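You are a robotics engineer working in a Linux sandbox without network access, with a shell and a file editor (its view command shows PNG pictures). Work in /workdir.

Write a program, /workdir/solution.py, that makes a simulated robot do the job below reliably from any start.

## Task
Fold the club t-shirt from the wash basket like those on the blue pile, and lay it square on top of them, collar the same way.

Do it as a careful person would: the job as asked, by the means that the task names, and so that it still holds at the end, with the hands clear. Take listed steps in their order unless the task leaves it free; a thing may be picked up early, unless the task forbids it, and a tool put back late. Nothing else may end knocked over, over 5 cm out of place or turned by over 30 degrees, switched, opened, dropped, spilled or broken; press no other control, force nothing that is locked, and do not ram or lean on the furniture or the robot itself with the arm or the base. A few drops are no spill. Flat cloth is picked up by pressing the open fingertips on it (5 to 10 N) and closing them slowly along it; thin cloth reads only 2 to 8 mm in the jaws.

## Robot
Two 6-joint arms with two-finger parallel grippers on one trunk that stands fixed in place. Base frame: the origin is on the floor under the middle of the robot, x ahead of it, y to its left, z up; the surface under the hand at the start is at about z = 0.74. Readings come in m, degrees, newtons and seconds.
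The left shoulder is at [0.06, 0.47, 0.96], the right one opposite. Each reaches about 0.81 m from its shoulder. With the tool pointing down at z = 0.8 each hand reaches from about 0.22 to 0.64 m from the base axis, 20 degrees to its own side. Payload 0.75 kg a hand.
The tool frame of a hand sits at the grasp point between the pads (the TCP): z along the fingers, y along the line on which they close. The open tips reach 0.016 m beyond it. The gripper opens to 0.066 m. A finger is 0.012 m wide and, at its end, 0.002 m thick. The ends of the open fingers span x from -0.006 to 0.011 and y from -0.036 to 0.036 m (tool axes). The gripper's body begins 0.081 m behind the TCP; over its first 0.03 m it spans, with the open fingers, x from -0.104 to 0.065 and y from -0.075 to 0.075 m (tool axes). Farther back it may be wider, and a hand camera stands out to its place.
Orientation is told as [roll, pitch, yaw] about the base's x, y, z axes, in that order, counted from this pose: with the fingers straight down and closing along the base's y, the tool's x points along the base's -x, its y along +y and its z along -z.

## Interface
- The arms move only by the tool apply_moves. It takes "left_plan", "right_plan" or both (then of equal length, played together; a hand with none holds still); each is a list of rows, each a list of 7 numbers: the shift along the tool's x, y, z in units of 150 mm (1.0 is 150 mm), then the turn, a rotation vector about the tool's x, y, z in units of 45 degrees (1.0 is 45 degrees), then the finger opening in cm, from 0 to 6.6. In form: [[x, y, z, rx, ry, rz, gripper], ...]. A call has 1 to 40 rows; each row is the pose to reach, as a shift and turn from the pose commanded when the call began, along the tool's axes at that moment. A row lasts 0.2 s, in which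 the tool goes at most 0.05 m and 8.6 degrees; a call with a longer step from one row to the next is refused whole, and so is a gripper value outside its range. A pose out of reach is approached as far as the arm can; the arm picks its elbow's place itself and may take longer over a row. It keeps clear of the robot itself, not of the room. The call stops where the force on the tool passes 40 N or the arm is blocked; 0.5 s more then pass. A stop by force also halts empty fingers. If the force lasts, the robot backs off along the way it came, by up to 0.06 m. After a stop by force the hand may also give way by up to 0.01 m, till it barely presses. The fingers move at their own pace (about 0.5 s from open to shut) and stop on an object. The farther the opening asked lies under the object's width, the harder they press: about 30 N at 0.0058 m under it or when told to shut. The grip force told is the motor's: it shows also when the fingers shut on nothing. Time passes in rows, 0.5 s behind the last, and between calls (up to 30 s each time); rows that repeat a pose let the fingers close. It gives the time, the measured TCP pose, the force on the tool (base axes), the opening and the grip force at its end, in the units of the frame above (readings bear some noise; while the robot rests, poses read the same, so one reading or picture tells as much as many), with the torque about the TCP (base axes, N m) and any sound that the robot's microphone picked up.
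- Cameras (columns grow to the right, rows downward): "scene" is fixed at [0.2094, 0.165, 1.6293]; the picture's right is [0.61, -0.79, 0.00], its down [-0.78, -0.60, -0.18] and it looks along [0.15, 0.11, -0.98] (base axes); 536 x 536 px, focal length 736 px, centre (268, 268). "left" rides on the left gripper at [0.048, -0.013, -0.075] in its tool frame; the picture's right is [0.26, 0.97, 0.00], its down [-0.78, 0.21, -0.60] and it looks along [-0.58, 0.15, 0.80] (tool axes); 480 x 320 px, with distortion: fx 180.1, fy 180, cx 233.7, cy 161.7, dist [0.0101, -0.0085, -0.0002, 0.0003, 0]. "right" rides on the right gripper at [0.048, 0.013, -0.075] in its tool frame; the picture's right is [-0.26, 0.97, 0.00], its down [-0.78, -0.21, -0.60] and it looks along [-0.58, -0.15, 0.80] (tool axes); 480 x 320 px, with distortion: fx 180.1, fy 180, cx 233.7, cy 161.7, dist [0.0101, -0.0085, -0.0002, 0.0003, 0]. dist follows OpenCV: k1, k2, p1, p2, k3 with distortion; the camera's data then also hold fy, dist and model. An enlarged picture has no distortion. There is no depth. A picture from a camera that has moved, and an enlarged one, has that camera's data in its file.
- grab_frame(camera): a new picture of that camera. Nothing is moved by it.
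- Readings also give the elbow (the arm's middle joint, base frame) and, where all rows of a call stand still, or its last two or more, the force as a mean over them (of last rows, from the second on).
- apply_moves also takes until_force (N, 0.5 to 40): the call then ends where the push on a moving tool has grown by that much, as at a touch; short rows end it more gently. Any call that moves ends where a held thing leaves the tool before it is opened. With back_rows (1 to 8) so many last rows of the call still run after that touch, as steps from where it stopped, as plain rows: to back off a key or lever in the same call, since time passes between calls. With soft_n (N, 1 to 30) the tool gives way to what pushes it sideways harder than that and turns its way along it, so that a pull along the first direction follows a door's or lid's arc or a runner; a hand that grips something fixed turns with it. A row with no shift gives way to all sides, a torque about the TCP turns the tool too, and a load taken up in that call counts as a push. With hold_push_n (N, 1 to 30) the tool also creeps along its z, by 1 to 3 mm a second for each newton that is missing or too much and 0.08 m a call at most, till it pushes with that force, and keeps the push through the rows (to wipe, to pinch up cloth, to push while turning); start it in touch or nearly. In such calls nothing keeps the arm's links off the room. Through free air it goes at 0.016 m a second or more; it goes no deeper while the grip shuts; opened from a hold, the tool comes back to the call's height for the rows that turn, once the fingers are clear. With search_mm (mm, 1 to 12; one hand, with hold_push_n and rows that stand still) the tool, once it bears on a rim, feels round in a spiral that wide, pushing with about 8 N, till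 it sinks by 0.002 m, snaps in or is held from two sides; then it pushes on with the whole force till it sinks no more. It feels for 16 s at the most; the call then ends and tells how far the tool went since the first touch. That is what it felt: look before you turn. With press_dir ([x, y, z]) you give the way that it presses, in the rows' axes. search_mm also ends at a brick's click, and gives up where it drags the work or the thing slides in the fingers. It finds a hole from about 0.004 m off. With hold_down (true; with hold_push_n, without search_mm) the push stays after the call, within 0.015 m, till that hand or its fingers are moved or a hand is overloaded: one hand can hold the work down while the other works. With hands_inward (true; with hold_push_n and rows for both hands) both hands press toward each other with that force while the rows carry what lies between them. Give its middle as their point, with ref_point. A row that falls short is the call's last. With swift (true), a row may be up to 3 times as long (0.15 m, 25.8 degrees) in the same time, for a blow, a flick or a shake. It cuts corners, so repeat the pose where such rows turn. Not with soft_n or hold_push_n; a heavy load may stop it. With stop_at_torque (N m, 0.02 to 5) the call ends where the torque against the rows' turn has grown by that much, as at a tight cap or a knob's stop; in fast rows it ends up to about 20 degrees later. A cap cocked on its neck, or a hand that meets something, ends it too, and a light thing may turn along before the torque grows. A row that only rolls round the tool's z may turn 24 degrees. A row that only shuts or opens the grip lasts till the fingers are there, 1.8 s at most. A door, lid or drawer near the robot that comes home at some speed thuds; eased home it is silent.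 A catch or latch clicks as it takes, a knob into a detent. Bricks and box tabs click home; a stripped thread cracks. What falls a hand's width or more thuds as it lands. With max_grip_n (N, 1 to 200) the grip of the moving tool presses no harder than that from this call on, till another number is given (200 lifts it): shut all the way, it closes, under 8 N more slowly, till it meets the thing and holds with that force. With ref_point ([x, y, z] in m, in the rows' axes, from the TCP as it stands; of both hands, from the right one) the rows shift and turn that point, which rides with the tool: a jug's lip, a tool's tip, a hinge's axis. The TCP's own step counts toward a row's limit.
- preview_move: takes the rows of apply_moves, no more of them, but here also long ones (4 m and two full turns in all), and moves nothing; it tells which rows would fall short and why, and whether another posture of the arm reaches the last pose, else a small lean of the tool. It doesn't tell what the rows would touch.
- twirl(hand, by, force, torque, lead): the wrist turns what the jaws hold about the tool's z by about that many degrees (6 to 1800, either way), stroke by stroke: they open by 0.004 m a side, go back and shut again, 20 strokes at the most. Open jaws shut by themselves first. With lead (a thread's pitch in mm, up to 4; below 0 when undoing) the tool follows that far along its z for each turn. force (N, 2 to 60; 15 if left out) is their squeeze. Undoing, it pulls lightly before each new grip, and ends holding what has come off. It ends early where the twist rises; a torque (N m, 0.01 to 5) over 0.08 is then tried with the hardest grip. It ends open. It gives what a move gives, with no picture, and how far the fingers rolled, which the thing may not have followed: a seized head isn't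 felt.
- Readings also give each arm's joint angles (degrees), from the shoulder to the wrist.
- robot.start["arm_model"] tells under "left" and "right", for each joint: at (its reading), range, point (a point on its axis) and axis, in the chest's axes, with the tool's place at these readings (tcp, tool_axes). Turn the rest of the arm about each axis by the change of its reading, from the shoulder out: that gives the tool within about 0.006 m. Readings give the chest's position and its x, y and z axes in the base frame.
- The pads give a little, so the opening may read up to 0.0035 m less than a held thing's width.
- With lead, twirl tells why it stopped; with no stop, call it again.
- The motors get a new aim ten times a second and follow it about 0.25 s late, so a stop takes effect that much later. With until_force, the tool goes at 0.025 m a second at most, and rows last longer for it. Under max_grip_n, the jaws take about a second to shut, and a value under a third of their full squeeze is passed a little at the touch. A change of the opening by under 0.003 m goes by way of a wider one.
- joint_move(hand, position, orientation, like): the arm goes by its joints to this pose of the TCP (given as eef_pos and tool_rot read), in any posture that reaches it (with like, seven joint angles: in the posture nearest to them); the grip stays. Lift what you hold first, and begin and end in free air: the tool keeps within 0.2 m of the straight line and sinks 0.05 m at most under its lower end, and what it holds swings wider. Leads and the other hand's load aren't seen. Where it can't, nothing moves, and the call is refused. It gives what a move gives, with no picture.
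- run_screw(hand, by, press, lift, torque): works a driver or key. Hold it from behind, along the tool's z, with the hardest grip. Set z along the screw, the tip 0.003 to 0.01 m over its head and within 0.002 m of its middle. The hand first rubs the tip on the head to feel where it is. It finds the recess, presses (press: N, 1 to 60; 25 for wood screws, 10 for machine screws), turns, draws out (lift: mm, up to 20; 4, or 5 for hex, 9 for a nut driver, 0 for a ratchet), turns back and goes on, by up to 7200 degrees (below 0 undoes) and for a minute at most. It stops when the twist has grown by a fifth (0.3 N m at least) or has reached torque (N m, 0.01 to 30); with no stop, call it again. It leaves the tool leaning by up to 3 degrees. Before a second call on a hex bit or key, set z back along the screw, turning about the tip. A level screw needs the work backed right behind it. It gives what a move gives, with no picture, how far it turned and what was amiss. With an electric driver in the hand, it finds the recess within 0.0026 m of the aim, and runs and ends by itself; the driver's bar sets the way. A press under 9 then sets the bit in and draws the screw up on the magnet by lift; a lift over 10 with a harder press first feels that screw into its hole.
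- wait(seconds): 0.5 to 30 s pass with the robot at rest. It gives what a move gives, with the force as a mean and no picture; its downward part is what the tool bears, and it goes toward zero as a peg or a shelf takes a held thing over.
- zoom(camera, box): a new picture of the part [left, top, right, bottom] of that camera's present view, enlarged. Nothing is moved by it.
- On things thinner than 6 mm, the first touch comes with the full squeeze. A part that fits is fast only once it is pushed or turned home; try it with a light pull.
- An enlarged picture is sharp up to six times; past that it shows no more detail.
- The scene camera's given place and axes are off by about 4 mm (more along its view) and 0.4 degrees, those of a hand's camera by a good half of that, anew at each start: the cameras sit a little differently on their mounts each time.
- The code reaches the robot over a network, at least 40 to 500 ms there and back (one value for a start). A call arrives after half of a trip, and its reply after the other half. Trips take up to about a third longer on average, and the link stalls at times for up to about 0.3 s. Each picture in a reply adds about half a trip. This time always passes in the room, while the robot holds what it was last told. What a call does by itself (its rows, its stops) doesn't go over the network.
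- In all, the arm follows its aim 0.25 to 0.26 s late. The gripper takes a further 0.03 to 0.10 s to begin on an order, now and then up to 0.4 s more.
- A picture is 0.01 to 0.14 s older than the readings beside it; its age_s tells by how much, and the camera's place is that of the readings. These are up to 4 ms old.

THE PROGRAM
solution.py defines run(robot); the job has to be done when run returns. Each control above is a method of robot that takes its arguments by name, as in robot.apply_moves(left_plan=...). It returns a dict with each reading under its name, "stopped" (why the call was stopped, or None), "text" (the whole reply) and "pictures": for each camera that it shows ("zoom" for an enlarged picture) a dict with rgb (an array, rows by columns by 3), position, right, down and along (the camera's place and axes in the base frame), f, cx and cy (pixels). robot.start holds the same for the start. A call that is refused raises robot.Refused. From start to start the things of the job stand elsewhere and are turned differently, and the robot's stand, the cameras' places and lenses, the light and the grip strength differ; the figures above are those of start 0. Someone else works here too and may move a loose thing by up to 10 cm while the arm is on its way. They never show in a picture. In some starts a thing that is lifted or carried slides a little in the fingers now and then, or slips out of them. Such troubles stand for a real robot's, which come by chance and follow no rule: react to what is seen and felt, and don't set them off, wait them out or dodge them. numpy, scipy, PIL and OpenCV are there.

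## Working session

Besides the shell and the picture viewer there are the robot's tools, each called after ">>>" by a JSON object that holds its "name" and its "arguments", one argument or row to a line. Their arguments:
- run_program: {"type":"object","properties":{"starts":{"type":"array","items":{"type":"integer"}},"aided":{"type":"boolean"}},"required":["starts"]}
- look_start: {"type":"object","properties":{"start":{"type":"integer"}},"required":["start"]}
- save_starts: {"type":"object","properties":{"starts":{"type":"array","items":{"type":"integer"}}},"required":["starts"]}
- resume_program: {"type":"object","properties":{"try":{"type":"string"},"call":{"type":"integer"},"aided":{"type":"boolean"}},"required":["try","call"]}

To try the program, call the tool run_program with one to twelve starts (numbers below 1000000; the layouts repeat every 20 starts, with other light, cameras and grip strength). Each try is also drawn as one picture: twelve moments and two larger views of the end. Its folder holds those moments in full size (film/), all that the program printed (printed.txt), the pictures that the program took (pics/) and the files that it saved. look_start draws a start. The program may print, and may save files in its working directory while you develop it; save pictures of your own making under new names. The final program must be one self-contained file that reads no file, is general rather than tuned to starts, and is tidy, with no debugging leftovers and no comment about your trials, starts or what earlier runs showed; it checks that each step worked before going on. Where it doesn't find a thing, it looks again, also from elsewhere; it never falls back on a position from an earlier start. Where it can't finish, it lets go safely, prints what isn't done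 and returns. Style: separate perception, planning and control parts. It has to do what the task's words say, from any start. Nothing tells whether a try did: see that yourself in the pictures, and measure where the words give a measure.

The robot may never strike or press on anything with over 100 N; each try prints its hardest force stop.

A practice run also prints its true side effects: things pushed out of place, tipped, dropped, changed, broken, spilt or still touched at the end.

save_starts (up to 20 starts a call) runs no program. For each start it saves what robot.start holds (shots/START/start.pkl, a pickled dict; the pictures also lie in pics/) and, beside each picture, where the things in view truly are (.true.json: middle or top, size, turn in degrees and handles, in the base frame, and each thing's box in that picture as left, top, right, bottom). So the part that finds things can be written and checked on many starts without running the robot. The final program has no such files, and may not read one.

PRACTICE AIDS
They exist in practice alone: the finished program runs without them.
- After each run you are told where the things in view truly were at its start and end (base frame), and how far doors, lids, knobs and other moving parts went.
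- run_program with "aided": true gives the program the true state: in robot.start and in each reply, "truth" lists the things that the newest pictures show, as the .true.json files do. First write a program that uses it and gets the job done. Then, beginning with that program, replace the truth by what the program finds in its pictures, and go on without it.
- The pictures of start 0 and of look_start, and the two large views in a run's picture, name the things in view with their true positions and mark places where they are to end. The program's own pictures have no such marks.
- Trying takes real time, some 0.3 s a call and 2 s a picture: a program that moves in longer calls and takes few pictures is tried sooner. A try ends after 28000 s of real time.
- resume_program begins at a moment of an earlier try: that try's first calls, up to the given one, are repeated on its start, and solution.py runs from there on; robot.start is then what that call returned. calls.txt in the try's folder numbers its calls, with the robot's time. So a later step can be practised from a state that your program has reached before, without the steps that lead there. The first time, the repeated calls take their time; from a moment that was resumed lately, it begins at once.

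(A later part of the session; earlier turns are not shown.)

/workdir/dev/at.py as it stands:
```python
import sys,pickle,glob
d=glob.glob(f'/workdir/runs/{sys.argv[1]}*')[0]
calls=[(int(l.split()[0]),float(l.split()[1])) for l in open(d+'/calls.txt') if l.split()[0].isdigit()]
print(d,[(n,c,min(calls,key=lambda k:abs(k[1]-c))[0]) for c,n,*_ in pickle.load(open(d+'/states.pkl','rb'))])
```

```bash
cd /workdir && cat src/e_job.py src/z_debug.py dev/build.py
```

```text
# =============================================================================
# The job
# =============================================================================


def report(doing, setback):
    print(f'{doing}: {setback}'[:100])


class Job:
    """Each step looks first, acts on what it sees, and names the step that comes next."""

    MOST_STEPS, MOST_MISSES, MOST_FOLDS = 150, 8, 7

    def __init__(self, robot):
        self.hands = Hands(robot)
        self.table = self.plan = self.pile = self.pile_home = self.basket = self.basket_home = None
        self.shirt_xy = self.packet = self.top = None
        self.basket_away = self.pile_away = self.drawn_out = self.carried = False
        self.misses = self.smoothings = self.folds = self.shoves = self.pushes = 0
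        self.veer, self.corrections = {}, []
        self.undone = 'the shirt is not folded on the pile'

    def run(self):
        if self.work(dbg_resume(self) or self.survey) or self.work(self.tidy_up) or True: return log('END', _dbg.get('clock'), self.undone)  #DBG
        self.work(self.survey)
        self.work(self.tidy_up)
        if self.undone:
            print(f'Not done: {self.undone}.')
        for name, away in (('pile', self.pile_away), ('basket', self.basket_away)):
            if away:
                print(f'Not done: the {name} is not back in its place.')

    def work(self, step):
        """Take step after step. One that meets a setback is taken again, with empty hands."""
        self.misses = 0
        for _ in range(self.MOST_STEPS):
            if dbg_step(self, step): return  #DBG
            try:
                step, self.misses = step(), 0
            except Setback as setback:
                report(step.__name__, setback)
                log('SETBACK', setback)  #DBG
                self.misses += 1
                self.let_go()
            if step is None or self.misses > self.MOST_MISSES:
                return

    def let_go(self):
        """Put down whatever is still held, and lift the hands clear."""
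        for arm in sorted(self.hands.arms, key=lambda arm: (arm.holding, -arm.p[2])):
            for _ in range(2):
                try:
                    self.hands.put_down(arm)
                    break
                except Setback as setback:
                    report('letting go', setback)

    # --- looking ---

    def views(self, xy):
        """Views from high up to search through, beginning with the best one for a point."""
        hands, right = self.hands, self.hands.right
        for joints in lookouts(right.kinematics, xy):
            try:
                hands.travel({hands.left: REST['left'], right: right.kinematics.pose(joints, OPEN)})
                hands.pause()
                view = hands.view('right')
                _, usual = min(self.corrections, key=lambda c: length(c[0] - view.position), default=(None, None))
                register(view, self.table, self.basket, usual)
            except Setback as setback:
                report('looking', setback)
                continue
            self.corrections.append((view.position, view.correction[:3] @ view.axes))
            yield view

    def look(self, xy):
        for view in self.views(xy):
            return view
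        raise Setback('the table is not in sight')

    def enlarged(self, view, xy):
        closer = self.hands.view('right', view.box_around(xy))
        closer.correct(view.correction)
        return closer

    def see_shirt(self, thickness, expected=BETWEEN_HANDS):
        """The shirt from a view that shows all of it. If there is none, it may cling to a hand."""
        best, clinging = None, []
        for view in self.views(expected):
            clinging.append(view.cloth_at_tips)
            for cloth in find_cloths(view, self.table, thickness, self.pile)[:1]:
                closer = self.enlarged(view, cloth.cells[::9])
                cloth = (find_cloths(closer, self.table, thickness, self.pile) + [cloth])[0]
                cloth.view = closer  #DBG
                if best is None or cloth.area > best.area:
                    best = cloth
                if cloth.hidden_edge < (0.12 if thickness == FLAT else 0.05) and cloth.area > 0.9 * best.area:
                    return cloth
        for arm, clings in zip(self.hands.arms, (self.hands.view('left').cloth_at_tips, all(clinging))):
            if clings and self.hands.view(arm.hand).cloth_at_tips:
                self.hands.strip_off(arm, *self.plan.stripping_poses(arm.hand))
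                raise Setback('the shirt clung to a finger')
        if best is None:
            raise Setback('the shirt is not in sight')
        return best

    def see_pile(self, thickness=PILE):
        """Measure the pile: the cloth that lies nearest to where it is expected."""
        expected = np.array([0.4, self.table.left - 0.95]) if self.pile is None else self.pile.place.xy

        def found(view):
            cloths = find_cloths(view, self.table, thickness)
            cloth = min(cloths, key=lambda cloth: cloth.distance(expected), default=None)
            return cloth if cloth and cloth.distance(expected) < 0.3 and cloth.hidden_edge < 0.08 else None

        for view in self.views(expected):
            cloth = found(view)
            if cloth:
                closer = self.enlarged(view, cloth.cells[::9])
                pile = Folded(found(closer) or cloth, self.pile and self.pile.place.yaw)
                show_folded('pile' if thickness == PILE else 'top', closer, pile, self.pile)  #DBG
                if (pile.emblem or thickness == STACK) and pile.long < Planner.SHORTEST_STRIP:
                    return pile
        raise Setback('the pile is not in sight')

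    def follow(self, *things):
        """Find folded things again, all from one pose so that their places agree; None if one is lost."""
        for view in self.views(np.mean([thing.place.xy for thing in things], axis=0)):
            found = [thing.follow(self.enlarged(view, thing.surroundings(0.06)), self.table) for thing in things]
            if all(found):
                show_pair(found[0].cloth.view, found[0], found[-1])  #DBG
                return found
        return None

    def faults(self, folded):
        """The flaws that are worth folding anew for; the more folds were made, the fewer are."""
        log('NOTE', ', '.join(f'{k} {v:.1f}' for k, v in flaws(folded, self.pile).items() if v > 0.75) or 'fine')  #DBG
        if LOOSE: return [name for name, share in flaws(folded, self.pile).items() if share > LOOSE]  #DBG
        return [name for name, share in flaws(folded, self.pile).items() if share > 0.88 + 0.12 * self.folds]

    def see_basket(self):
        for view in self.views(self.basket.xy):
            basket = find_basket(view, self.basket.xy, 0.22)
            show('basket', view, Patch.around(self.basket.xy, 0.32, 0.0025), None, [basket.to_table(basket_rim())] if basket else [], h=0.06)  #DBG
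            if basket:
                self.basket = basket
                return view
        raise Setback('the basket is not in sight')

    # --- moving things about ---

    def line_up(self, place):
        """Slide the folded shirt in line with a pile at that place, if need be. Tells whether it was moved."""
        route = self.plan.staging_route(self.packet, self.pile, place, 1 + 0.2 * (self.shoves + self.misses))
        if not route:
            return False
        arm, path = self.hands.right, self.plan.shove_path(route)
        self.hands.bear_on(path[0])
        self.shoves += len(route) == 2
        try:
            self.hands.shove(path)
        finally:
            turned = wrap(bearing(arm.axes[:2, 1]) - bearing(path[0].axes[:2, 1]))
            self.packet.place = Place(arm.p[:2], route[0].yaw + turned).shifted(*-Planner.THICK_END)
        return True

    def push_pile(self, goal):
        """Push the pile, with what lies on it, to the goal, learning on the way how it answers to the hand."""
        aim, route, manner = goal, None, None
        for slack in np.linspace(0.85, 1.4, 16):
            self.top, = self.follow(self.top) or [self.see_pile(self.top.thickness)]
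            self.pile.place = place = self.top.place
            aside = place.xy[1] - goal.xy[1]
            if route: log('NOTE', f'push err {((place.xy - route[-1].xy) * 1000).round().astype(int)} {place.yaw - route[-1].yaw:.1f}')  #DBG
            if route and length(route[-1].xy - route[0].xy) > 0.1:
                self.veer[manner] = np.clip(self.veer[manner] + 0.7 * (place.yaw - route[-1].yaw), -7, 7)
            if route and abs(route[-1].xy[1] - aim.xy[1]) < 0.01:
                aim = aim.shifted(0, np.clip(-aside, -0.02, 0.02))
            if length(place.xy - goal.xy) < 0.026 * slack and abs(place.yaw - goal.yaw) < 8 * slack:
                return
            run_up = goal.shifted(0, 0.16 * np.sign(-0.3 - goal.xy[1]))
            hand, route = self.plan.push_route(place, run_up if abs(aside) < 0.016 else aim)
            arm, manner = getattr(self.hands, hand), (hand, route[-1].xy[1] > place.xy[1])
            path = self.plan.push_path(arm.kinematics, route, self.pile.wide, self.veer.setdefault(manner, 0.0))
            self.hands.set_down(arm, path[:2], self.top.cloth)
            self.pile_away = True
            try:
                self.hands.push(arm, path[1:])
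            finally:
                reached = np.argmin([length((pose.p - arm.p)[:2]) for pose in path[1:]])
                self.pile.place = self.top.place = (route + route[-1:])[reached]
        raise Setback('the pile does not go where it is pushed')

    def slide_basket(self, goal):
        """Slide the basket by its near wall as far toward the goal as one hand can."""
        hands = self.hands
        hand, route = self.plan.basket_route(self.basket, goal)
        arm = getattr(hands, hand)
        wall = at(self.basket.to_table(Planner.BASKET_WALL), 0.042)
        axes = arm.kinematics.level(wall, self.basket.yaw + (90 if hand == 'right' else -90), 10)
        hands.hover({arm: Pose(wall, axes, 5.0)}, 0.06)
        if not self.basket_away:
            now = find_basket(hands.view('scene'), self.basket.xy) or self.basket
            if length(now.xy - self.basket.xy) > 0.012 or abs(now.yaw - self.basket.yaw) > 6:
                self.basket = self.basket_home = now
                raise Setback('the basket has been moved')
        lag = arm.lag
        hands.move({arm: [Pose(wall - lag), Pose(opening=SHUT)]}, 0.025)
        if not arm.holding:
            raise Setback("the basket's wall was missed")
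        self.basket_away = True
        poses = [Pose(at(place.to_table(Planner.BASKET_WALL), 0.05) - lag,
                      turn(UP, place.yaw - self.basket.yaw) @ axes) for place in [self.basket] + route]
        try:
            hands.move({arm: poses + [Pose(poses[-1].p - 0.008 * UP)]}, 0.035)
        finally:
            self.basket = Place(arm.p[:2], route[-1].yaw).shifted(-Planner.BASKET_WALL[0])
        hands.release([arm], 3.5)

    # --- the steps ---

    def survey(self):
        hands = self.hands
        lookout = lookouts(hands.right.kinematics, (0.5, -0.7))[0]
        hands.travel({hands.left: REST['left'], hands.right: hands.right.kinematics.pose(lookout, OPEN)})
        view = hands.view('scene')
        self.table = find_table(view)
        self.plan = Planner(hands.left.kinematics, hands.right.kinematics, self.table)
        heaps = find_cloths(view, self.table, PILE)
        self.shirt_xy = heaps[0].centre if heaps else np.array([self.table.near + 0.25, self.table.left - 0.25])
        self.basket = find_basket(view, self.shirt_xy)
        if self.basket is None:
            self.basket = Place(self.shirt_xy, 0.0)
            self.see_basket()
        self.basket_home = self.basket
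        self.pile = self.see_pile()
        self.pile_home = self.pile.place
        log(self.table)  #DBG
        return self.park_basket

    def park_basket(self):
        if self.basket_away or self.misses:
            self.see_basket()
        if not self.basket_away:
            self.basket_home = self.basket
        if length(self.basket.xy - self.plan.parking.xy) < 0.05:
            self.shirt_xy = self.basket.xy
            return self.spread
        self.slide_basket(self.plan.parking)
        return self.park_basket

    def take_out(self, cloth):
        """Grasp the top of the heap in the basket and draw it out over the table."""
        hands, arm = self.hands, self.hands.right
        xy = self.basket.to_table(np.clip(self.basket.to_own(cloth.centre), -0.05, 0.05))
        top = Pose(at(xy, 0.07), arm.kinematics.level(at(xy, 0.07), 0, 60), 6.0)
        hands.hover({arm: top}, 0.06)
        for deeper in (0, 0.02, 0.036):
            hands.move({arm: [Pose(top.p - deeper * UP, opening=6.0), Pose(opening=SHUT)]}, 0.025)
            if arm.holding:
                return hands.drag(arm, self.plan.drag_path(0.3, self.pile))
        raise Setback('the shirt in the basket was missed')

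    def spread(self):
        """One move toward a shirt that lies flat, front up, with its hem to the left."""
        hands, plan = self.hands, self.plan
        cloth = self.see_shirt(FLAT, self.shirt_xy)
        self.shirt_xy = BETWEEN_HANDS
        if np.all(np.abs(self.basket.to_own(cloth.centre)) < BASKET_SIZE / 2):
            self.drawn_out = None
            self.take_out(cloth)
            return self.spread
        lie = read_lie(cloth)
        moves = plan.spreading_moves(lie, self.drawn_out, self.smoothings)
        if not moves:
            raise OutOfReach('the shirt is out of reach')
        move = moves[self.misses // 2 % len(moves)]
        show_lie(self, lie, move)  #DBG
        hands.pinch(dict(zip(hands.arms[::-1], move.grips[::-1])), cloth)
        self.drawn_out = move.name == 'drag'
        if plan.fold_grips(lie):
            self.smoothings = 0 if move.name == 'fold' else self.smoothings + 1
        if move.name == 'drag':
            hands.drag(hands.right, plan.drag_path(0.5, self.pile))
        elif move.name == 'fold':
            hands.lay(plan.thirds_path(hands.span + 0.012), 0.03, 4.0, 0.01)
            self.folds += 1
            return self.halve
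        else:
            hands.lay(plan.lay_path(move, hands.span))
        return self.spread

    def halve(self):
        """Fold the strip in half."""
        hands = self.hands
        strip = Folded(self.see_shirt(STRIP), Planner.STRIP_BEARING)
        show_folded('strip', strip.cloth.view, strip)  #DBG
        if strip.long < Planner.SHORTEST_STRIP:
            return self.stage
        if self.faults(strip):
            return self.spread
        grips, path = self.plan.half_fold(strip, self.pile)
        if RESUME and strip.place.xy[1] < -0.2: grips, path = dbg_predrag(self, strip)  #DBG
        shifts = hands.pinch(dict(zip(hands.arms, grips)), strip.cloth)
        hands.lay(shifted(path, shifts), 0.03, 4.0, 0.01, X['onward'] * strip.place.axes[0])
        if RESUME and strip.place.xy[1] < -0.2: return self.halve  #DBG
        return self.stage

    def stage(self):
        """Turn the folded shirt's collar the pile's way and slide it to where both hands reach its fold."""
        expected = self.packet.place if self.packet else Place(BETWEEN_HANDS, Planner.STRIP_BEARING)
        self.packet = Folded(self.see_shirt(PACKET, expected.xy), expected.yaw)
        show_folded('packet', self.packet.cloth.view, self.packet)  #DBG
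        if self.faults(self.packet) or self.packet.long > Planner.SHORTEST_STRIP or self.misses > 3:
            self.packet = None
            return self.spread
        if self.line_up(self.plan.meeting):
            return self.stage
        self.pile = self.top = self.see_pile()
        self.pile_home, self.shoves = self.pile_home if self.pushes else self.pile.place, 0
        return self.fetch_pile

    def fetch_pile(self):
        """Bring the pile within reach of both hands."""
        self.pushes += 1
        self.push_pile(self.plan.meeting_place(self.packet))
        return self.stack

    def stack(self):
        """Line the folded shirt up with the pile's collar, then draw it onto the pile."""
        hands, plan = self.hands, self.plan
        packet, pile = self.follow(self.packet, self.pile) or (None, None)
        if packet is None or length(packet.place.xy - pile.place.xy) < pile.long - 0.02 or self.misses > 4:
            return self.inspect if self.carried else self.start_over
        self.packet, self.pile = packet, pile
        if self.line_up(pile.place):
            return self.stack
        shifts = hands.pinch(dict(zip(hands.arms, plan.stack_grips(packet))), packet.cloth)
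        path = shifted(plan.stack_path(packet, pile, [arm.told.axes for arm in hands.arms]), shifts)
        self.carried = True
        hands.lay(path, 0.03, 4.0, 0.01, X['brush'] * pile.place.axes[0])
        return self.inspect

    def inspect(self):
        """Check that the shirt lies neatly on the pile."""
        astray = find_cloths(self.look(self.pile.place.xy), self.table, STACK, self.pile)
        if not astray:
            self.top = self.see_pile(STACK)
            if self.top.emblem: log('NOTE', 'on pile', (1000 * (self.pile.neck.to_own(self.top.neck.to_table(self.top.emblem.xy)) - EMBLEM)).round())  #DBG
        faults = ['beside the pile'] if astray else self.faults(self.top)
        if faults and self.folds < self.MOST_FOLDS:
            return self.start_over
        self.undone = faults and 'the shirt does not lie neatly on the pile (' + ', '.join(faults) + ')'
        return self.return_pile if self.pile_away else None

    def return_pile(self):
        self.push_pile(self.pile_home)
        self.pile_away = False
        return self.inspect if self.carried else self.spread

    def tidy_up(self):
        """Bring the pile back to its place, and the basket too unless the shirt may lie in its way."""
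        if self.pile_away:
            self.return_pile()
        return self.return_basket if self.basket_away and not self.undone else None

    def return_basket(self):
        self.see_basket()
        if length(self.basket.xy - self.basket_home.xy) < 0.025 and abs(self.basket.yaw - self.basket_home.yaw) < 12:
            self.basket_away = False
            return None
        self.slide_basket(self.basket_home)
        return self.return_basket

    def start_over(self):
        """Take the shirt away from the pile, to spread and fold it anew."""
        hands, arm = self.hands, self.hands.right
        view = self.look(self.pile.place.xy)
        loose = find_cloths(view, self.table, PILE, self.pile)
        if not loose and not self.carried:
            raise Setback('the shirt is not in sight')
        grip = self.plan.retrieving_grip(loose[0] if loose else None, self.pile)
        for cloth in find_cloths(view, self.table, PILE)[:1]:
            hands.pinch({arm: grip}, cloth)
            hands.drag(arm, self.plan.retrieving_path())
        self.packet, self.top, self.drawn_out, self.carried = None, self.pile, None, False
        return self.return_pile


def run(robot):
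    Job(robot).run()
import time as _time
_dbg = {'file': None, 'n': 0}
np.set_printoptions(precision=3, suppress=True, linewidth=250, legacy='1.25')
def log(*a):
    if _dbg['file'] is None: _dbg['file'] = open('log.txt', 'w')
    print(*a, file=_dbg['file'], flush=True)
def lie_text(l):
    f = lambda g: f'{g(-1):.1f}/{g(1):.1f}'
    return f'sc {l.score:.2f}={l.parts[0]:.2f}-{l.parts[1]:.2f} sp {l.spill:.2f} yaw {l.place.yaw:.0f} up {int(l.face_up)} A {l.cloth.area:.3f}|co {l.collar():.1f} sh {f(l.shoulder)} sl {f(l.sleeve)}|fl {f(l.flank)} he {f(l.hem)}'
def draw(view, patch, cloth=None, shapes=(), marks=(), text='', h=0.004):
    c, seen = view.top(patch, h)
    im = np.ascontiguousarray((215 * np.clip(c, 0, 1.2) ** 0.8 * (0.45 + 0.55 * seen[..., None])).clip(0, 255).astype(np.uint8)[::-1, ::-1])
    px = lambda p: (int(round(im.shape[1] - 1 - (p[1] - patch.low[1]) / patch.cell)), int(round(im.shape[0] - 1 - (p[0] - patch.low[0]) / patch.cell)))
    if cloth is not None:
        for p in cloth.edge.points: cv2.circle(im, px(p), 0, (0, 255, 0), -1)
    for s in shapes:
        for p in s: cv2.circle(im, px(p), 1, (255, 0, 0), -1)
    for k, p in enumerate(marks): cv2.circle(im, px(p), 4, ((255, 255, 0), (255, 0, 255))[k % 2], 2)
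    for k, t in enumerate(text.split('|')):
        cv2.putText(im, t, (2, 11 + 12 * k), 0, 0.38, (255, 255, 255), 3); cv2.putText(im, t, (2, 11 + 12 * k), 0, 0.38, (0, 0, 0), 1)
    return im
def show(name, *a, **k):
    _dbg['n'] += 1
    cv2.imwrite(f"d{_dbg['n']:03d}_{name}.png", draw(*a, **k)[..., ::-1])
WORK = Patch((0.17, -0.52), (0.77, 0.18), 0.0025)
import pickle as _pickle, os as _os, copy as _copy
def note_truth(reply):
    for t in reply.get('truth') or []:
        if t['name'].startswith('blue club'): _dbg['truth'] = t
    _dbg['others'] = [t for t in reply.get('truth') or [] if t['name'].startswith('folded')] or _dbg.get('others', [])
def truth_text():
    t = _dbg.get('truth')
    return f"TRUE {t['own_corners']} neck {t['neck']} top {t['top_z']} box {[c[:2] for c in t.get('corners', [])]}" if t else ''
def pile_text():
    return ' '.join(f"{t['centre']} {t['yaw'] + 90:.0f}" for t in _dbg.get('others', []))
def label_truth(im, patch):
    t = _dbg.get('truth')
    if t:
        for n, p in zip(('H0', 'H1', 'S2', 'S3', 'N'), t['own_corners'] + [t['neck']]):
            q = (int(im.shape[1] - 1 - (p[1] - patch.low[1]) / patch.cell), int(im.shape[0] - 1 - (p[0] - patch.low[0]) / patch.cell))
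            cv2.circle(im, q, 2, (0, 0, 0), -1); cv2.putText(im, n, (q[0] + 3, q[1] - 2), 0, 0.36, (0, 0, 0), 1)
def show(name, view, patch, *a, **k):
    _dbg['n'] += 1
    im = draw(view, patch, *a, **k)
    if name not in ('close', 'basket', 'pile'): label_truth(im, patch)
    cv2.imwrite(f"d{_dbg['n']:03d}_{name}.png", im[..., ::-1])
def dump(name, view, table):
    d = dict(view.__dict__); d['colour'] = np.float16(d['colour'])
    _pickle.dump(dict(view=d, table=table._asdict(), truth=_dbg.get('truth')), open(f"d{_dbg['n']:03d}_{name}.pkl", 'wb'))
def show_lie(job, lie, move):
    act = move.name.upper() + (f'{move.way:+d}' if move.name == 'side' else '')
    log('LIE', act, lie_text(lie), truth_text())
    show('lie', lie.cloth.view, WORK, None, [lie.outline.points[::2]], [g.xy for g in move.grips], f'|{act} {lie.score:.2f} A {lie.cloth.area:.3f} up {int(lie.face_up)}')
    dump('lie', lie.cloth.view, job.table)
def show_folded(name, view, f, other=None):
    em = f.emblem and f'{((f.emblem.xy - EMBLEM) * 1000).round().astype(int)} {f.emblem.yaw:.0f}'
    text = f'|{name} {f.place.xy} {f.place.yaw:.1f}|L {f.long:.3f} W {f.wide:.3f} b {f.bulge:.3f} d {f.dent:.3f}|em {em} wr {f.wrinkled * 1e4:.1f}'
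    log('FOLDED', text, truth_text() if name != 'pile' else '')
    if name in ('pile', 'top'): log('PILE', pile_text())
    r = 0.26 if name == 'strip' else 0.182
    show(name, view, Patch(f.place.xy - [r, r * 16 / 13], f.place.xy + [r - 1e-6, r * 16 / 13 - 1e-6], r / 130), f.cloth, [g.neck.to_table(g.outline.points) for g in (f, other) if g], [], text, f.cloth.cover.thickness)
    dump(name, view, _dbg['job'].table)
def show_pair(view, packet, pile):
    own = pile.place.to_own(packet.place.xy)
    if packet is not pile: log('NOTE', f'rel {(own * 1000).round().astype(int)} {packet.place.yaw - pile.place.yaw:.1f}')
    if packet is not pile or pile.thickness == STACK: log(truth_text())
    log('PILE seen', pile.place.xy, round(pile.place.yaw, 1), pile_text())
    c = (packet.place.xy + pile.place.xy) / 2
    show('pair', view, Patch(c - [.26, .32], c + [.26 - 1e-6, .32 - 1e-6], .002), None, [g.neck.to_table(g.outline.points) for g in (packet, pile)], [], f'|{own} {packet.place.yaw - pile.place.yaw:.1f}', .02)
    dump('pair', view, _dbg['job'].table)
X = dict(@X@)
LOOSE = @LOOSE@
STOP_BEFORE = @STOP@
MAX_CLOCK = @CLOCK@
RESUME = @RESUME@
def _plain(v):
    if isinstance(v, Place): return ('Place', v.xy, v.yaw)
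    if isinstance(v, Table): return ('Table', v._asdict())
    if isinstance(v, Folded): return ('Folded', {k: _plain(x) for k, x in v.__dict__.items() if k != 'cloth'})
    return v
def _unplain(v):
    if isinstance(v, tuple) and v and isinstance(v[0], str):
        if v[0] == 'Place': return Place(*v[1:])
        if v[0] == 'Table': return Table(v[1]['near'], v[1]['left'])
        if v[0] == 'Folded':
            f = Folded.__new__(Folded); f.__dict__.update({k: _unplain(x) for k, x in v[1].items()}); return f
    return v
def dbg_step(job, step):
    clock = _dbg.get('clock', 0); _dbg['job'] = job
    log(f'STEP {step.__name__} at {clock}')
    st = {k: _plain(v) for k, v in job.__dict__.items() if k not in ('hands', 'plan')}
    _dbg.setdefault('states', []).append((clock, step.__name__, st, [(tuple(a.told), a.table_offset) for a in job.hands.arms]))
    _pickle.dump(_dbg['states'], open('states.pkl', 'wb'))
    _dbg['stop'] = _dbg.get('stop') or step.__name__ in STOP_BEFORE or clock > MAX_CLOCK and step.__name__ in ('spread', 'start_over')
    return _dbg['stop']
def dbg_watch(hands, path):
    for pair in path:
        hands.move_both([pair], 0.03)
        for c in ('right', 'scene'): note_truth(hands.robot.grab_frame(camera=c))
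        t = _dbg['truth']; log('   W', t['own_corners'], t['neck'], pile_text())
    return path[-1:] * 2 + [[p._replace(p=p.p - 0.001 * UP) for p in path[-1]]]
def dbg_side(hands):
    if 'side' not in _dbg:
        k = hands.left.kinematics; p = at((0.26, -0.05), 0.22)
        hands.travel({hands.left: Pose(p, pointing(k.azimuth(p), 14), OPEN)}); hands.pause()
        v = hands.view('left'); c = _dbg['job'].pile.place
        _dbg['side'] = v.box_around(c.to_table([(-.15, -.15), (.33, .2), (-.15, .2), (.33, -.15)]))
        b = _dbg['side']; d = min(12, b[1]); _dbg['side'] = [b[0], b[1] - d, b[2], b[3] - d]
    hands.robot.zoom(camera='left', box=_dbg['side'])
def dbg_transfer(hands, path, shift):
    dbg_side(hands)
    for pose in path[:-1]:
        hands.move({hands.right: [pose._replace(p=pose.p + shift)]}); dbg_side(hands)
    return path[-1:]
def dbg_resume(job):
    if not RESUME: return None
    clock = job.hands.robot.start['clock']
    c, name, st, arms = min(_pickle.load(open(RESUME + '/states.pkl', 'rb')), key=lambda s: abs(s[0] - clock))
    log('resumed', clock, c, name); _dbg['clock'] = clock
    job.__dict__.update({k: _unplain(v) for k, v in st.items()})
    for a, (told, off) in zip(job.hands.arms, arms): a.told, a.table_offset = Pose(*told), off
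    job.plan = Planner(job.hands.left.kinematics, job.hands.right.kinematics, job.table); _dbg['job'] = job
    job.pile_home = job.pile_home or job.pile.place
    for a in job.hands.arms: a.told_is_guess = 'top' not in st
    return getattr(job, {'fold_across': 'halve'}.get(name, name))
def dbg_predrag(job, strip):
    keep = dict(X); X.update(extra=0.17, stops=[(0, .03, .5), (-.02, .03, .5), (-.045, .03, .5)])
    try: return job.plan.half_fold(strip, job.pile)
    finally: X.update(keep)
"""build.py final | build.py [stop=a,b] [clock=N] [resume=runs/xxx]"""
import sys,glob,os
opt=dict(a.split('=') for a in sys.argv[1:] if '=' in a); final='final' in sys.argv
parts=[open(f).read().rstrip('\n') for f in sorted(glob.glob('/workdir/src/[a-y]_*.py'))]
s='\n\n\n'.join(parts)+'\n'
if final: s=''.join(l for l in s.splitlines(True) if not l.rstrip().endswith('#DBG'))
else:
    s+='\n\n'+open('/workdir/src/z_debug.py').read().replace('@STOP@',repr(opt.get('stop','').split(','))).replace('@X@',open('/workdir/dev/X.txt').read()).replace('@CLOCK@',opt.get('clock','600')).replace('@LOOSE@',opt.get('loose','0')).replace('@RESUME@',repr(opt.get('resume') and os.path.abspath(opt['resume'])))
open(opt.get('out','/workdir/solution.py'),'w').write(s); compile(s,'solution.py','exec'); print(len(s.splitlines()),'lines')
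```

```bash
cd /workdir && cp -r src data/src_065 && python3 dev/at.py 065_start264 && awk '/STEP return_pile/,0' runs/065_start264/log.txt | cut -c1-170 | grep -v "^register\|^TRUE\|^follow" | head -150
```

```text
/workdir/runs/065_start264 [('survey', 0, 1), ('park_basket', 6.0, 5), ('park_basket', 22.7, 14), ('spread', 26.6, 15), ('spread', 51.5, 28), ('spread', 81.4, 43), ('spread', 108.8, 58), ('spread', 134.8, 73), ('spread', 162.3, 88), ('halve', 191.6, 102), ('stage', 216.2, 117), ('stage', 239.5, 133), ('fetch_pile', 245.7, 138), ('stack', 318.1, 199), ('inspect', 340.9, 216), ('return_pile', 344.2, 217), ('return_pile', 360.3, 234), ('return_pile', 376.2, 248), ('return_pile', 391.8, 262), ('return_pile', 407.7, 276), ('return_pile', 423.3, 290), ('return_pile', 439.0, 304), ('return_pile', 454.9, 318), ('return_pile', 470.5, 332), ('tidy_up', 545.8, 400), ('tidy_up', 564.4, 417), ('tidy_up', 583.0, 434), ('tidy_up', 597.9, 447), ('return_basket', 601.2, 449), ('return_basket', 619.7, 460), ('return_basket', 632.8, 468)]
STEP return_pile at 344.2
PILE seen [ 0.334 -0.06 ] -2.5 [0.349, -0.045, 0.771] -2 [0.346, -0.055, 0.75] -2
  351.8 l [0.339 0.062 0.935] e[ -1   4 -14] F[-2  1 -1] tilt 24 gap 65.7 q[ 49  20  93  20  53 -54] t5
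  352.8 l [0.339 0.062 0.865] e[ 1  2 -4] F[0 0 0] tilt 24 gap 65.7 q[ 49  25  98  24  43 -59] t1
shift left [0.01  0.028] 0.164
  354.9 l [0.339 0.09  0.792] e[-3  1 -2] F[ 0 -2  1] tilt 24 gap 65.7 q[ 47  30 106  34  32 -73] t1
  355.7 l [0.339 0.09  0.778] e[-3  1 -3] F[ 1 -1  0] tilt 24 gap 65.7 q[ 47  32 106  36  30 -75] t1
  356.5 l [0.339 0.09  0.768] e[-4  1 -4] F[ 0 -1  0] tilt 24 gap 65.7 q[ 47  34 106  37  29 -77] t0
  357.9 l [0.338 0.03  0.766] e[13 40 -2] F[ 2 -2  1] tilt 23 gap 65.8 q[ 47  37  99  33  32 -69] t1
TEXT ["left joints allow a turn about the tool's z of: [100.0, -240.0]", 'stops so far: 1, the hardest at 40 N', 'stopped in row 3 (left hand): the force on the tool pass
SETBACK stopped in row 3 (left hand): the force on the tool passed its limit at 40 N (the readings are from after the stop); the commanded pose is now the measured one
  358.7 l [0.35  0.07  0.774] e[-2  3 -7] F[ 2 -2 -1] tilt 23 gap 65.7 q[ 47  36 100  32  32 -68] t1
  360.3 l [0.35  0.07  0.894] e[ -4   6 -12] F[ 0  0 -1] tilt 23 gap 65.7 q[ 47  23  96  22  48 -56] t1
STEP return_pile at 360.3
ANCHOR left 361.2 None [ -2.   3. -11.] 1.2206504664975248
  363.5 l [0.25 0.6  1.07] e[-1  3 -2] F[0 2 1] tilt 0 gap 35.6 q[-35 -24 112   0  92  -6] t1
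PILE seen [ 0.334 -0.06 ] -2.4 [0.349, -0.045, 0.771] -2 [0.346, -0.055, 0.75] -2
  367.5 l [0.339 0.062 0.935] e[-14  11 -13] F[-3  1 -1] tilt 24 gap 65.7 q[ 50  17  97  20  51 -53] t1
  368.5 l [0.339 0.062 0.865] e[-8  3 -5] F[0 0 2] tilt 24 gap 65.7 q[ 50  24 100  25  42 -59] t1
shift left [0.01  0.028] 0.168
  370.6 l [0.339 0.09  0.793] e[-4  1 -4] F[-1 -1  1] tilt 24 gap 65.7 q[ 47  30 106  34  32 -73] t1
  371.5 l [0.339 0.09  0.779] e[-4  2 -5] F[0 0 0] tilt 24 gap 65.7 q[ 47  32 106  36  30 -75] t0
  372.3 l [0.339 0.09  0.769] e[-5  2 -5] F[0 0 1] tilt 24 gap 65.7 q[ 47  34 106  37  29 -77] t0
  373.8 l [0.337 0.03  0.767] e[17 33 -2] F[ 2 -4  2] tilt 23 gap 65.8 q[ 48  38  97  31  32 -66] t1
TEXT ["left joints allow a turn about the tool's z of: [110.0, -240.0]", 'stops so far: 2, the hardest at 40 N', 'stopped in row 3 (left hand): the force on the tool pass
SETBACK stopped in row 3 (left hand): the force on the tool passed its limit at 40 N (the readings are from after the stop); the commanded pose is now the measured one
  374.6 l [0.354 0.063 0.774] e[-3  3 -6] F[ 2 -2 -2] tilt 23 gap 65.7 q[ 48  37  98  31  33 -66] t0
  376.2 l [0.354 0.063 0.894] e[ -6   7 -14] F[0 0 0] tilt 23 gap 65.7 q[ 48  24  95  22  48 -55] t1
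STEP return_pile at 376.2
ANCHOR left 377.1 None [ -3.   4. -11.] 1.5634678413778962
  379.3 l [0.25 0.6  1.07] e[ 2 -1  4] F[0 1 1] tilt 0 gap 35.6 q[-34 -24 111   0  94  -5] t1
PILE seen [ 0.334 -0.06 ] -2.5 [0.349, -0.045, 0.771] -2 [0.346, -0.055, 0.75] -2
  383.3 l [0.339 0.062 0.935] e[-10   2  -6] F[-2  0  0] tilt 24 gap 65.7 q[ 50  18  94  20  53 -52] t1
  384.4 l [0.339 0.062 0.865] e[-3 -3 -1] F[ 0 -1  0] tilt 24 gap 65.7 q[ 50  25  97  24  43 -58] t1
shift left [0.01  0.026] 0.152
  386.4 l [0.339 0.088 0.789] e[-5  0 -2] F[1 0 0] tilt 24 gap 65.7 q[ 47  31 106  33  32 -72] t1
  387.2 l [0.339 0.088 0.775] e[-5  0 -1] F[0 0 0] tilt 24 gap 65.7 q[ 47  32 106  35  30 -74] t0
  388.1 l [0.339 0.088 0.765] e[-5  1 -2] F[-1  1  4] tilt 24 gap 65.4 q[ 47  34 106  37  29 -76] t0
  389.4 l [0.338 0.03  0.764] e[ 7 46  0] F[ 2 -4  2] tilt 23 gap 65.8 q[ 47  36 101  34  31 -70] t1
TEXT ["left joints allow a turn about the tool's z of: [100.0, -240.0]", 'stops so far: 3, the hardest at 40 N', 'stopped in row 3 (left hand): the force on the tool pass
SETBACK stopped in row 3 (left hand): the force on the tool passed its limit at 40 N (the readings are from after the stop); the commanded pose is now the measured one
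  390.2 l [0.345 0.076 0.774] e[-3  4 -5] F[ 3 -1 -1] tilt 23 gap 65.7 q[ 47  35 102  32  32 -69] t1
  391.8 l [0.345 0.076 0.894] e[ -5   7 -11] F[-1  0  0] tilt 23 gap 65.7 q[ 47  22  98  22  48 -56] t1
STEP return_pile at 391.8
ANCHOR left 392.7 None [ -4.   4. -11.] 1.6649685169712964
  394.9 l [0.25 0.6  1.07] e[ 5 -1 -3] F[0 1 2] tilt 0 gap 35.6 q[-34 -23 112   0  92  -5] t1
PILE seen [ 0.334 -0.06 ] -2.5 [0.349, -0.045, 0.771] -2 [0.346, -0.055, 0.75] -2
  398.9 l [0.339 0.062 0.935] e[-5  5 -9] F[-2  1  0] tilt 24 gap 65.7 q[ 49  19  94  20  53 -53] t1
  400.0 l [0.339 0.062 0.865] e[-1  1 -3] F[ 0 -1  0] tilt 24 gap 65.7 q[ 49  25  98  24  43 -59] t1
shift left [0.008 0.028] 0.161
  402.0 l [0.339 0.09  0.791] e[-2  1 -3] F[0 0 1] tilt 24 gap 65.7 q[ 47  31 105  33  32 -73] t1
  402.9 l [0.339 0.09  0.777] e[-2  0 -4] F[ 0 -1  1] tilt 24 gap 65.7 q[ 47  33 105  35  30 -75] t0
  403.7 l [0.339 0.09  0.767] e[-2  1 -4] F[ 0 -1  1] tilt 24 gap 65.7 q[ 47  34 105  37  29 -77] t0
  405.0 l [0.338 0.03  0.766] e[12 45 -1] F[ 2 -3  1] tilt 23 gap 65.8 q[ 47  36 100  34  31 -70] t1
TEXT ["left joints allow a turn about the tool's z of: [100.0, -240.0]", 'stops so far: 4, the hardest at 40 N', 'stopped in row 3 (left hand): the force on the tool pass
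SETBACK stopped in row 3 (left hand): the force on the tool passed its limit at 40 N (the readings are from after the stop); the commanded pose is now the measured one
  405.8 l [0.349 0.075 0.774] e[-4  3 -7] F[ 1  0 -1] tilt 23 gap 65.7 q[ 47  36 101  33  32 -70] t0
  407.7 l [0.349 0.075 0.894] e[ -4   6 -14] F[ 0  0 -1] tilt 23 gap 65.7 q[ 47  22  97  23  48 -57] t1
STEP return_pile at 407.7
ANCHOR left 408.6 None [ -3.   4. -11.] 1.6209464170997658
  410.8 l [0.25 0.6  1.07] e[3 0 3] F[0 1 1] tilt 0 gap 35.6 q[-34 -23 111   0  93  -5] t2
PILE seen [ 0.334 -0.06 ] -2.6 [0.349, -0.045, 0.771] -2 [0.346, -0.055, 0.75] -2
  414.8 l [0.34  0.062 0.935] e[-1  9 -9] F[-2  1  1] tilt 24 gap 65.7 q[ 48  19  94  20  53 -54] t1
  415.8 l [0.34  0.062 0.865] e[ 2  5 -2] F[0 0 0] tilt 24 gap 65.7 q[ 48  25  98  24  43 -60] t1
shift left [0.008 0.028] 0.171
  417.9 l [0.34 0.09 0.79] e[-3  1 -4] F[0 0 0] tilt 24 gap 65.7 q[ 47  31 106  34  32 -73] t1
  418.7 l [0.34  0.09  0.776] e[-3  2 -5] F[0 0 0] tilt 24 gap 65.7 q[ 47  33 106  36  30 -76] t0
  419.5 l [0.34  0.09  0.766] e[-3  1 -3] F[-1  2  5] tilt 24 gap 65.2 q[ 47  34 106  37  29 -77] t1
  420.8 l [0.338 0.03  0.765] e[13 43 -1] F[ 2 -1  2] tilt 23 gap 65.7 q[ 47  37 100  33  31 -69] t1
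TEXT ["left joints allow a turn about the tool's z of: [100.0, -240.0]", 'stops so far: 5, the hardest at 40 N', 'stopped in row 3 (left hand): the force on the tool pass
SETBACK stopped in row 3 (left hand): the force on the tool passed its limit at 40 N (the readings are from after the stop); the commanded pose is now the measured one
  421.6 l [0.351 0.073 0.774] e[-2  2 -6] F[ 2 -1 -2] tilt 23 gap 65.7 q[ 47  36 100  32  32 -68] t0
  423.3 l [0.351 0.073 0.894] e[-4  5 -9] F[0 0 0] tilt 23 gap 65.7 q[ 47  22  96  22  48 -55] t1
STEP return_pile at 423.3
ANCHOR left 424.1 None [ -2.   2. -11.] 1.1401710067843023
  426.4 l [0.25 0.6  1.07] e[-2 -5 -4] F[1 1 1] tilt 0 gap 35.6 q[-34 -25 113   0  92  -4] t1
PILE seen [ 0.334 -0.06 ] -2.6 [0.349, -0.045, 0.771] -2 [0.346, -0.055, 0.75] -2
  430.4 l [0.339 0.062 0.935] e[-11   0 -13] F[-3  1 -1] tilt 24 gap 65.7 q[ 50  19  94  20  53 -52] t2
  431.4 l [0.339 0.062 0.865] e[-7 -2 -3] F[0 0 2] tilt 24 gap 65.7 q[ 50  25  98  24  43 -58] t1
shift left [0.014 0.028] 0.156
  433.5 l [0.339 0.09  0.792] e[-4  1 -4] F[ 0 -1  1] tilt 24 gap 65.7 q[ 47  30 106  34  32 -73] t1
  434.3 l [0.339 0.09  0.778] e[-4  2 -4] F[0 0 0] tilt 24 gap 65.7 q[ 47  32 106  36  30 -76] t0
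  435.1 l [0.339 0.09  0.768] e[-5  3 -4] F[-2  3  4] tilt 24 gap 65.4 q[ 47  34 106  37  29 -77] t1
  436.5 l [0.338 0.03  0.766] e[15 36 -2] F[ 1 -3  2] tilt 23 gap 65.7 q[ 48  38  98  32  31 -67] t1
TEXT ["left joints allow a turn about the tool's z of: [100.0, -240.0]", 'stops so far: 6, the hardest at 40 N', 'stopped in row 3 (left hand): the force on the tool pass
SETBACK stopped in row 3 (left hand): the force on the tool passed its limit at 40 N (the readings are from after the stop); the commanded pose is now the measured one
  437.4 l [0.353 0.066 0.774] e[-3  3 -6] F[ 1 -2 -2] tilt 23 gap 65.7 q[ 48  37  99  31  32 -67] t0
  439.0 l [0.353 0.066 0.894] e[ -4   6 -13] F[ 0  0 -1] tilt 23 gap 65.7 q[ 48  24  95  22  48 -54] t1
STEP return_pile at 439.0
ANCHOR left 439.9 None [ -3.   4. -11.] 1.5633742946627207
  442.1 l [0.25 0.6  1.07] e[ 2 -2 -3] F[1 1 2] tilt 0 gap 35.6 q[-34 -24 112   0  92  -4] t1
PILE seen [ 0.334 -0.06 ] -2.4 [0.349, -0.045, 0.771] -2 [0.346, -0.055, 0.75] -2
  446.1 l [0.339 0.062 0.935] e[-9  8 -9] F[-3  2  0] tilt 24 gap 65.7 q[ 49  18  95  20  53 -53] t2
  447.1 l [0.339 0.062 0.865] e[-4  2 -5] F[ 0 -1  1] tilt 24 gap 65.7 q[ 49  25  98  25  42 -59] t1
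shift left [0.01  0.028] 0.165
  449.2 l [0.339 0.09  0.793] e[-2  1 -3] F[ 1 -1  2] tilt 24 gap 65.7 q[ 47  30 106  33  32 -73] t1
  450.0 l [0.339 0.09  0.779] e[-2  1 -4] F[ 0 -2  1] tilt 24 gap 65.7 q[ 47  32 106  35  30 -75] t1
  450.9 l [0.339 0.09  0.769] e[-3  2 -4] F[1 0 1] tilt 24 gap 65.7 q[ 47  34 106  37  29 -77] t1
  452.4 l [0.338 0.03  0.766] e[18 31 -2] F[ 2 -2  2] tilt 23 gap 65.7 q[ 48  38  97  31  32 -66] t1
TEXT ["left joints allow a turn about the tool's z of: [110.0, -240.0]", 'stops so far: 7, the hardest at 40 N', 'stopped in row 3 (left hand): the force on the tool pass
SETBACK stopped in row 3 (left hand): the force on the tool passed its limit at 40 N (the readings are from after the stop); the commanded pose is now the measured one
  453.2 l [0.356 0.061 0.774] e[-2  2 -7] F[ 2 -1 -2] tilt 23 gap 65.7 q[ 48  38  97  30  33 -65] t0
  454.9 l [0.356 0.061 0.894] e[ -2   4 -14] F[ 0  0 -1] tilt 23 gap 65.7 q[ 48  25  93  21  48 -54] t1
STEP return_pile at 454.9
ANCHOR left 455.7 None [ -3.   4. -11.] 1.5277459611598068
  458.0 l [0.25 0.6  1.07] e[ 5  4 -2] F[0 1 1] tilt 0 gap 35.6 q[-35 -23 111   0  92  -5] t1
PILE seen [ 0.334 -0.06 ] -2.5 [0.349, -0.045, 0.771] -2 [0.346, -0.055, 0.75] -2
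  462.0 l [0.339 0.062 0.935] e[-9  5 -4] F[-1  2  0] tilt 24 gap 65.7 q[ 50  18  94  20  54 -52] t2
  463.0 l [0.339 0.062 0.865] e[-4  0  0] F[ 0 -1  0] tilt 24 gap 65.7 q[ 50  24  98  24  43 -59] t1
shift left [0.01  0.026] 0.159
  465.1 l [0.339 0.088 0.788] e[-2  0 -2] F[0 0 1] tilt 24 gap 65.7 q[ 47  31 105  33  31 -72] t1
  465.9 l [0.339 0.088 0.774] e[-2  0 -3] F[0 1 1] tilt 24 gap 65.7 q[ 47  33 105  35  30 -75] t0
  466.8 l [0.339 0.088 0.764] e[-2  0 -1] F[-3  5  9] tilt 24 gap 65.1 q[ 47  34 105  37  29 -76] t1
  468.0 l [0.338 0.03  0.763] e[ 8 47  1] F[ 2 -1  3] tilt 23 gap 65.7 q[ 47  36 101  34  31 -70] t1
TEXT ["left joints allow a turn about the tool's z of: [100.0, -240.0]", 'stops so far: 8, the hardest at 40 N', 'stopped in row 3 (left hand): the force on the tool pass
SETBACK stopped in row 3 (left hand): the force on the tool passed its limit at 40 N (the readings are from after the stop); the commanded pose is now the measured one
  468.9 l [0.346 0.077 0.774] e[-1  2 -7] F[ 1 -2 -2] tilt 23 gap 65.7 q[ 47  35 101  33  32 -69] t0
  470.5 l [0.346 0.077 0.894] e[ -3   4 -12] F[-1  0  0] tilt 23 gap 65.7 q[ 47  22  98  23  48 -57] t1
STEP return_pile at 470.5
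ANCHOR left 471.4 None [ -2.   3. -10.] 1.1715135841851074
  473.6 l [0.25 0.6  1.07] e[ 3 -1  2] F[2 1 1] tilt 0 gap 35.6 q[-34 -24 111   0  93  -5] t1
PILE seen [ 0.334 -0.06 ] -2.5 [0.349, -0.045, 0.771] -2 [0.346, -0.055, 0.75] -2
  477.5 l [0.339 0.062 0.935] e[ -4   2 -11] F[-1  2 -1] tilt 24 gap 65.7 q[ 49  20  93  20  54 -53] t1
  478.6 l [0.339 0.062 0.865] e[-2  0 -4] F[0 0 0] tilt 24 gap 65.7 q[ 49  25  98  24  43 -59] t1
shift left [0.01  0.026] 0.168
  480.6 l [0.339 0.088 0.792] e[-5 -1 -4] F[1 0 1] tilt 24 gap 65.7 q[ 47  31 105  33  32 -72] t1
  481.5 l [0.339 0.088 0.778] e[-5 -1 -4] F[ 0 -1  0] tilt 24 gap 65.7 q[ 47  33 105  35  30 -74] t1
  482.3 l [0.339 0.088 0.768] e[-6  0 -4] F[-1  1  0] tilt 24 gap 65.7 q[ 47  34 105  36  29 -76] t1
  483.6 l [0.338 0.03  0.766] e[12 19 -2] F[-3 13 11] tilt 24 gap 65.4 q[ 50  39  95  29  32 -64] t1
  484.6 l [ 0.325 -0.005  0.772] e[16 20 -6] F[ 0 12 11] tilt 24 gap 65.9 q[ 54  41  91  21  30 -44] t7
  485.6 l [ 0.32  -0.042  0.777] e[ -2   8 -11] F[-1  3  1] tilt 24 gap 65.7 q[ 61  45  83  11  32 -24] t11
  486.7 l [ 0.328 -0.076  0.782] e[  0   9 -15] F[-1  4  0] tilt 24 gap 65.7 q[ 62  50  70   9  38 -20] t11
  487.8 l [ 0.348 -0.108  0.786] e[ -6   7 -15] F[-3  3  0] tilt 24 gap 65.7 q[ 61  59  52  12  50 -30] t8
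  488.9 l [ 0.346 -0.083  0.785] e[ -9   0 -19] F[ 2 -6  2] tilt 24 gap 65.7 q[ 60  55  61  14  44 -34] t4
  490.3 l [ 0.346 -0.083  0.925] e[ -5   3 -34] F[0 0 0] tilt 24 gap 65.7 q[ 60  46  53  12  63 -29] t1
  493.2 l [0.25 0.6  1.07] e[ 0 -2 -5] F[2 1 1] tilt 0 gap 35.6 q[-34 -24 113   0  92  -4] t2
PILE seen [ 0.359 -0.203] 6.5 [0.349, -0.045, 0.771] -2 [0.346, -0.055, 0.75] -2
NOTE push err [ 3 -5] 1.5
  496.9 r [ 0.345 -0.082  0.935] e[-2  2 -1] F[ 0 -1  0] tilt 24 gap 65.9 q[ 60  43  52 -14 105 141] t2
  498.0 r [ 0.345 -0.082  0.865] e[-2  0 -1] F[1 1 0] tilt 24 gap 65.9 q[ 60  46  60 -14  94 144] t1
shift right [0.024 0.03 ] 0.155
  500.1 r [ 0.345 -0.052  0.789] e[-2 -1 -3] F[1 1 1] tilt 24 gap 65.9 q[ 61  58  51 -13  91 146] t1
  500.9 r [ 0.345 -0.052  0.775] e[-3 -3 -6] F[-1 -1  0] tilt 24 gap 65.9 q[ 61  60  51 -13  90 146] t1
  501.7 r [ 0.345 -0.052  0.765] e[-4 -3 -4] F[-2 -4  6] tilt 24 gap 65.8 q[ 61  61  51 -13  89 147] t1
  503.0 r [ 0.349 -0.113  0.766] e[-14  13  -6] F[-1  7  8] tilt 24 gap 65.7 q[ 59  50  73 -14  76 146] t3
  504.1 r [ 0.352 -0.152  0.77 ] e[-6  1 -9] F[0 3 3] tilt 24 gap 65.9 q[ 55  45  84 -16  71 146] t9
  505.1 r [ 0.357 -0.191  0.773] e[ -8  -1 -11] F[ 2  3 -2] tilt 24 gap 65.9 q[ 52  41  93 -18  67 144] t7
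  506.2 r [ 0.362 -0.229  0.775] e[ -7   1 -13] F[ 2  3 -2] tilt 24 gap 65.9 q[ 48  37  99 -20  62 142] t7
  507.2 r [ 0.367 -0.268  0.777] e[ -7   3 -13] F[ 1  2 -1] tilt 24 gap 65.9 q[ 44  34 106 -22  58 141] t9
  508.2 r [ 0.381 -0.306  0.777] e[ -9   3 -11] F[ 1  3 -1] tilt 24 gap 65.9 q[ 38  33 108 -22  57 141] t8
```

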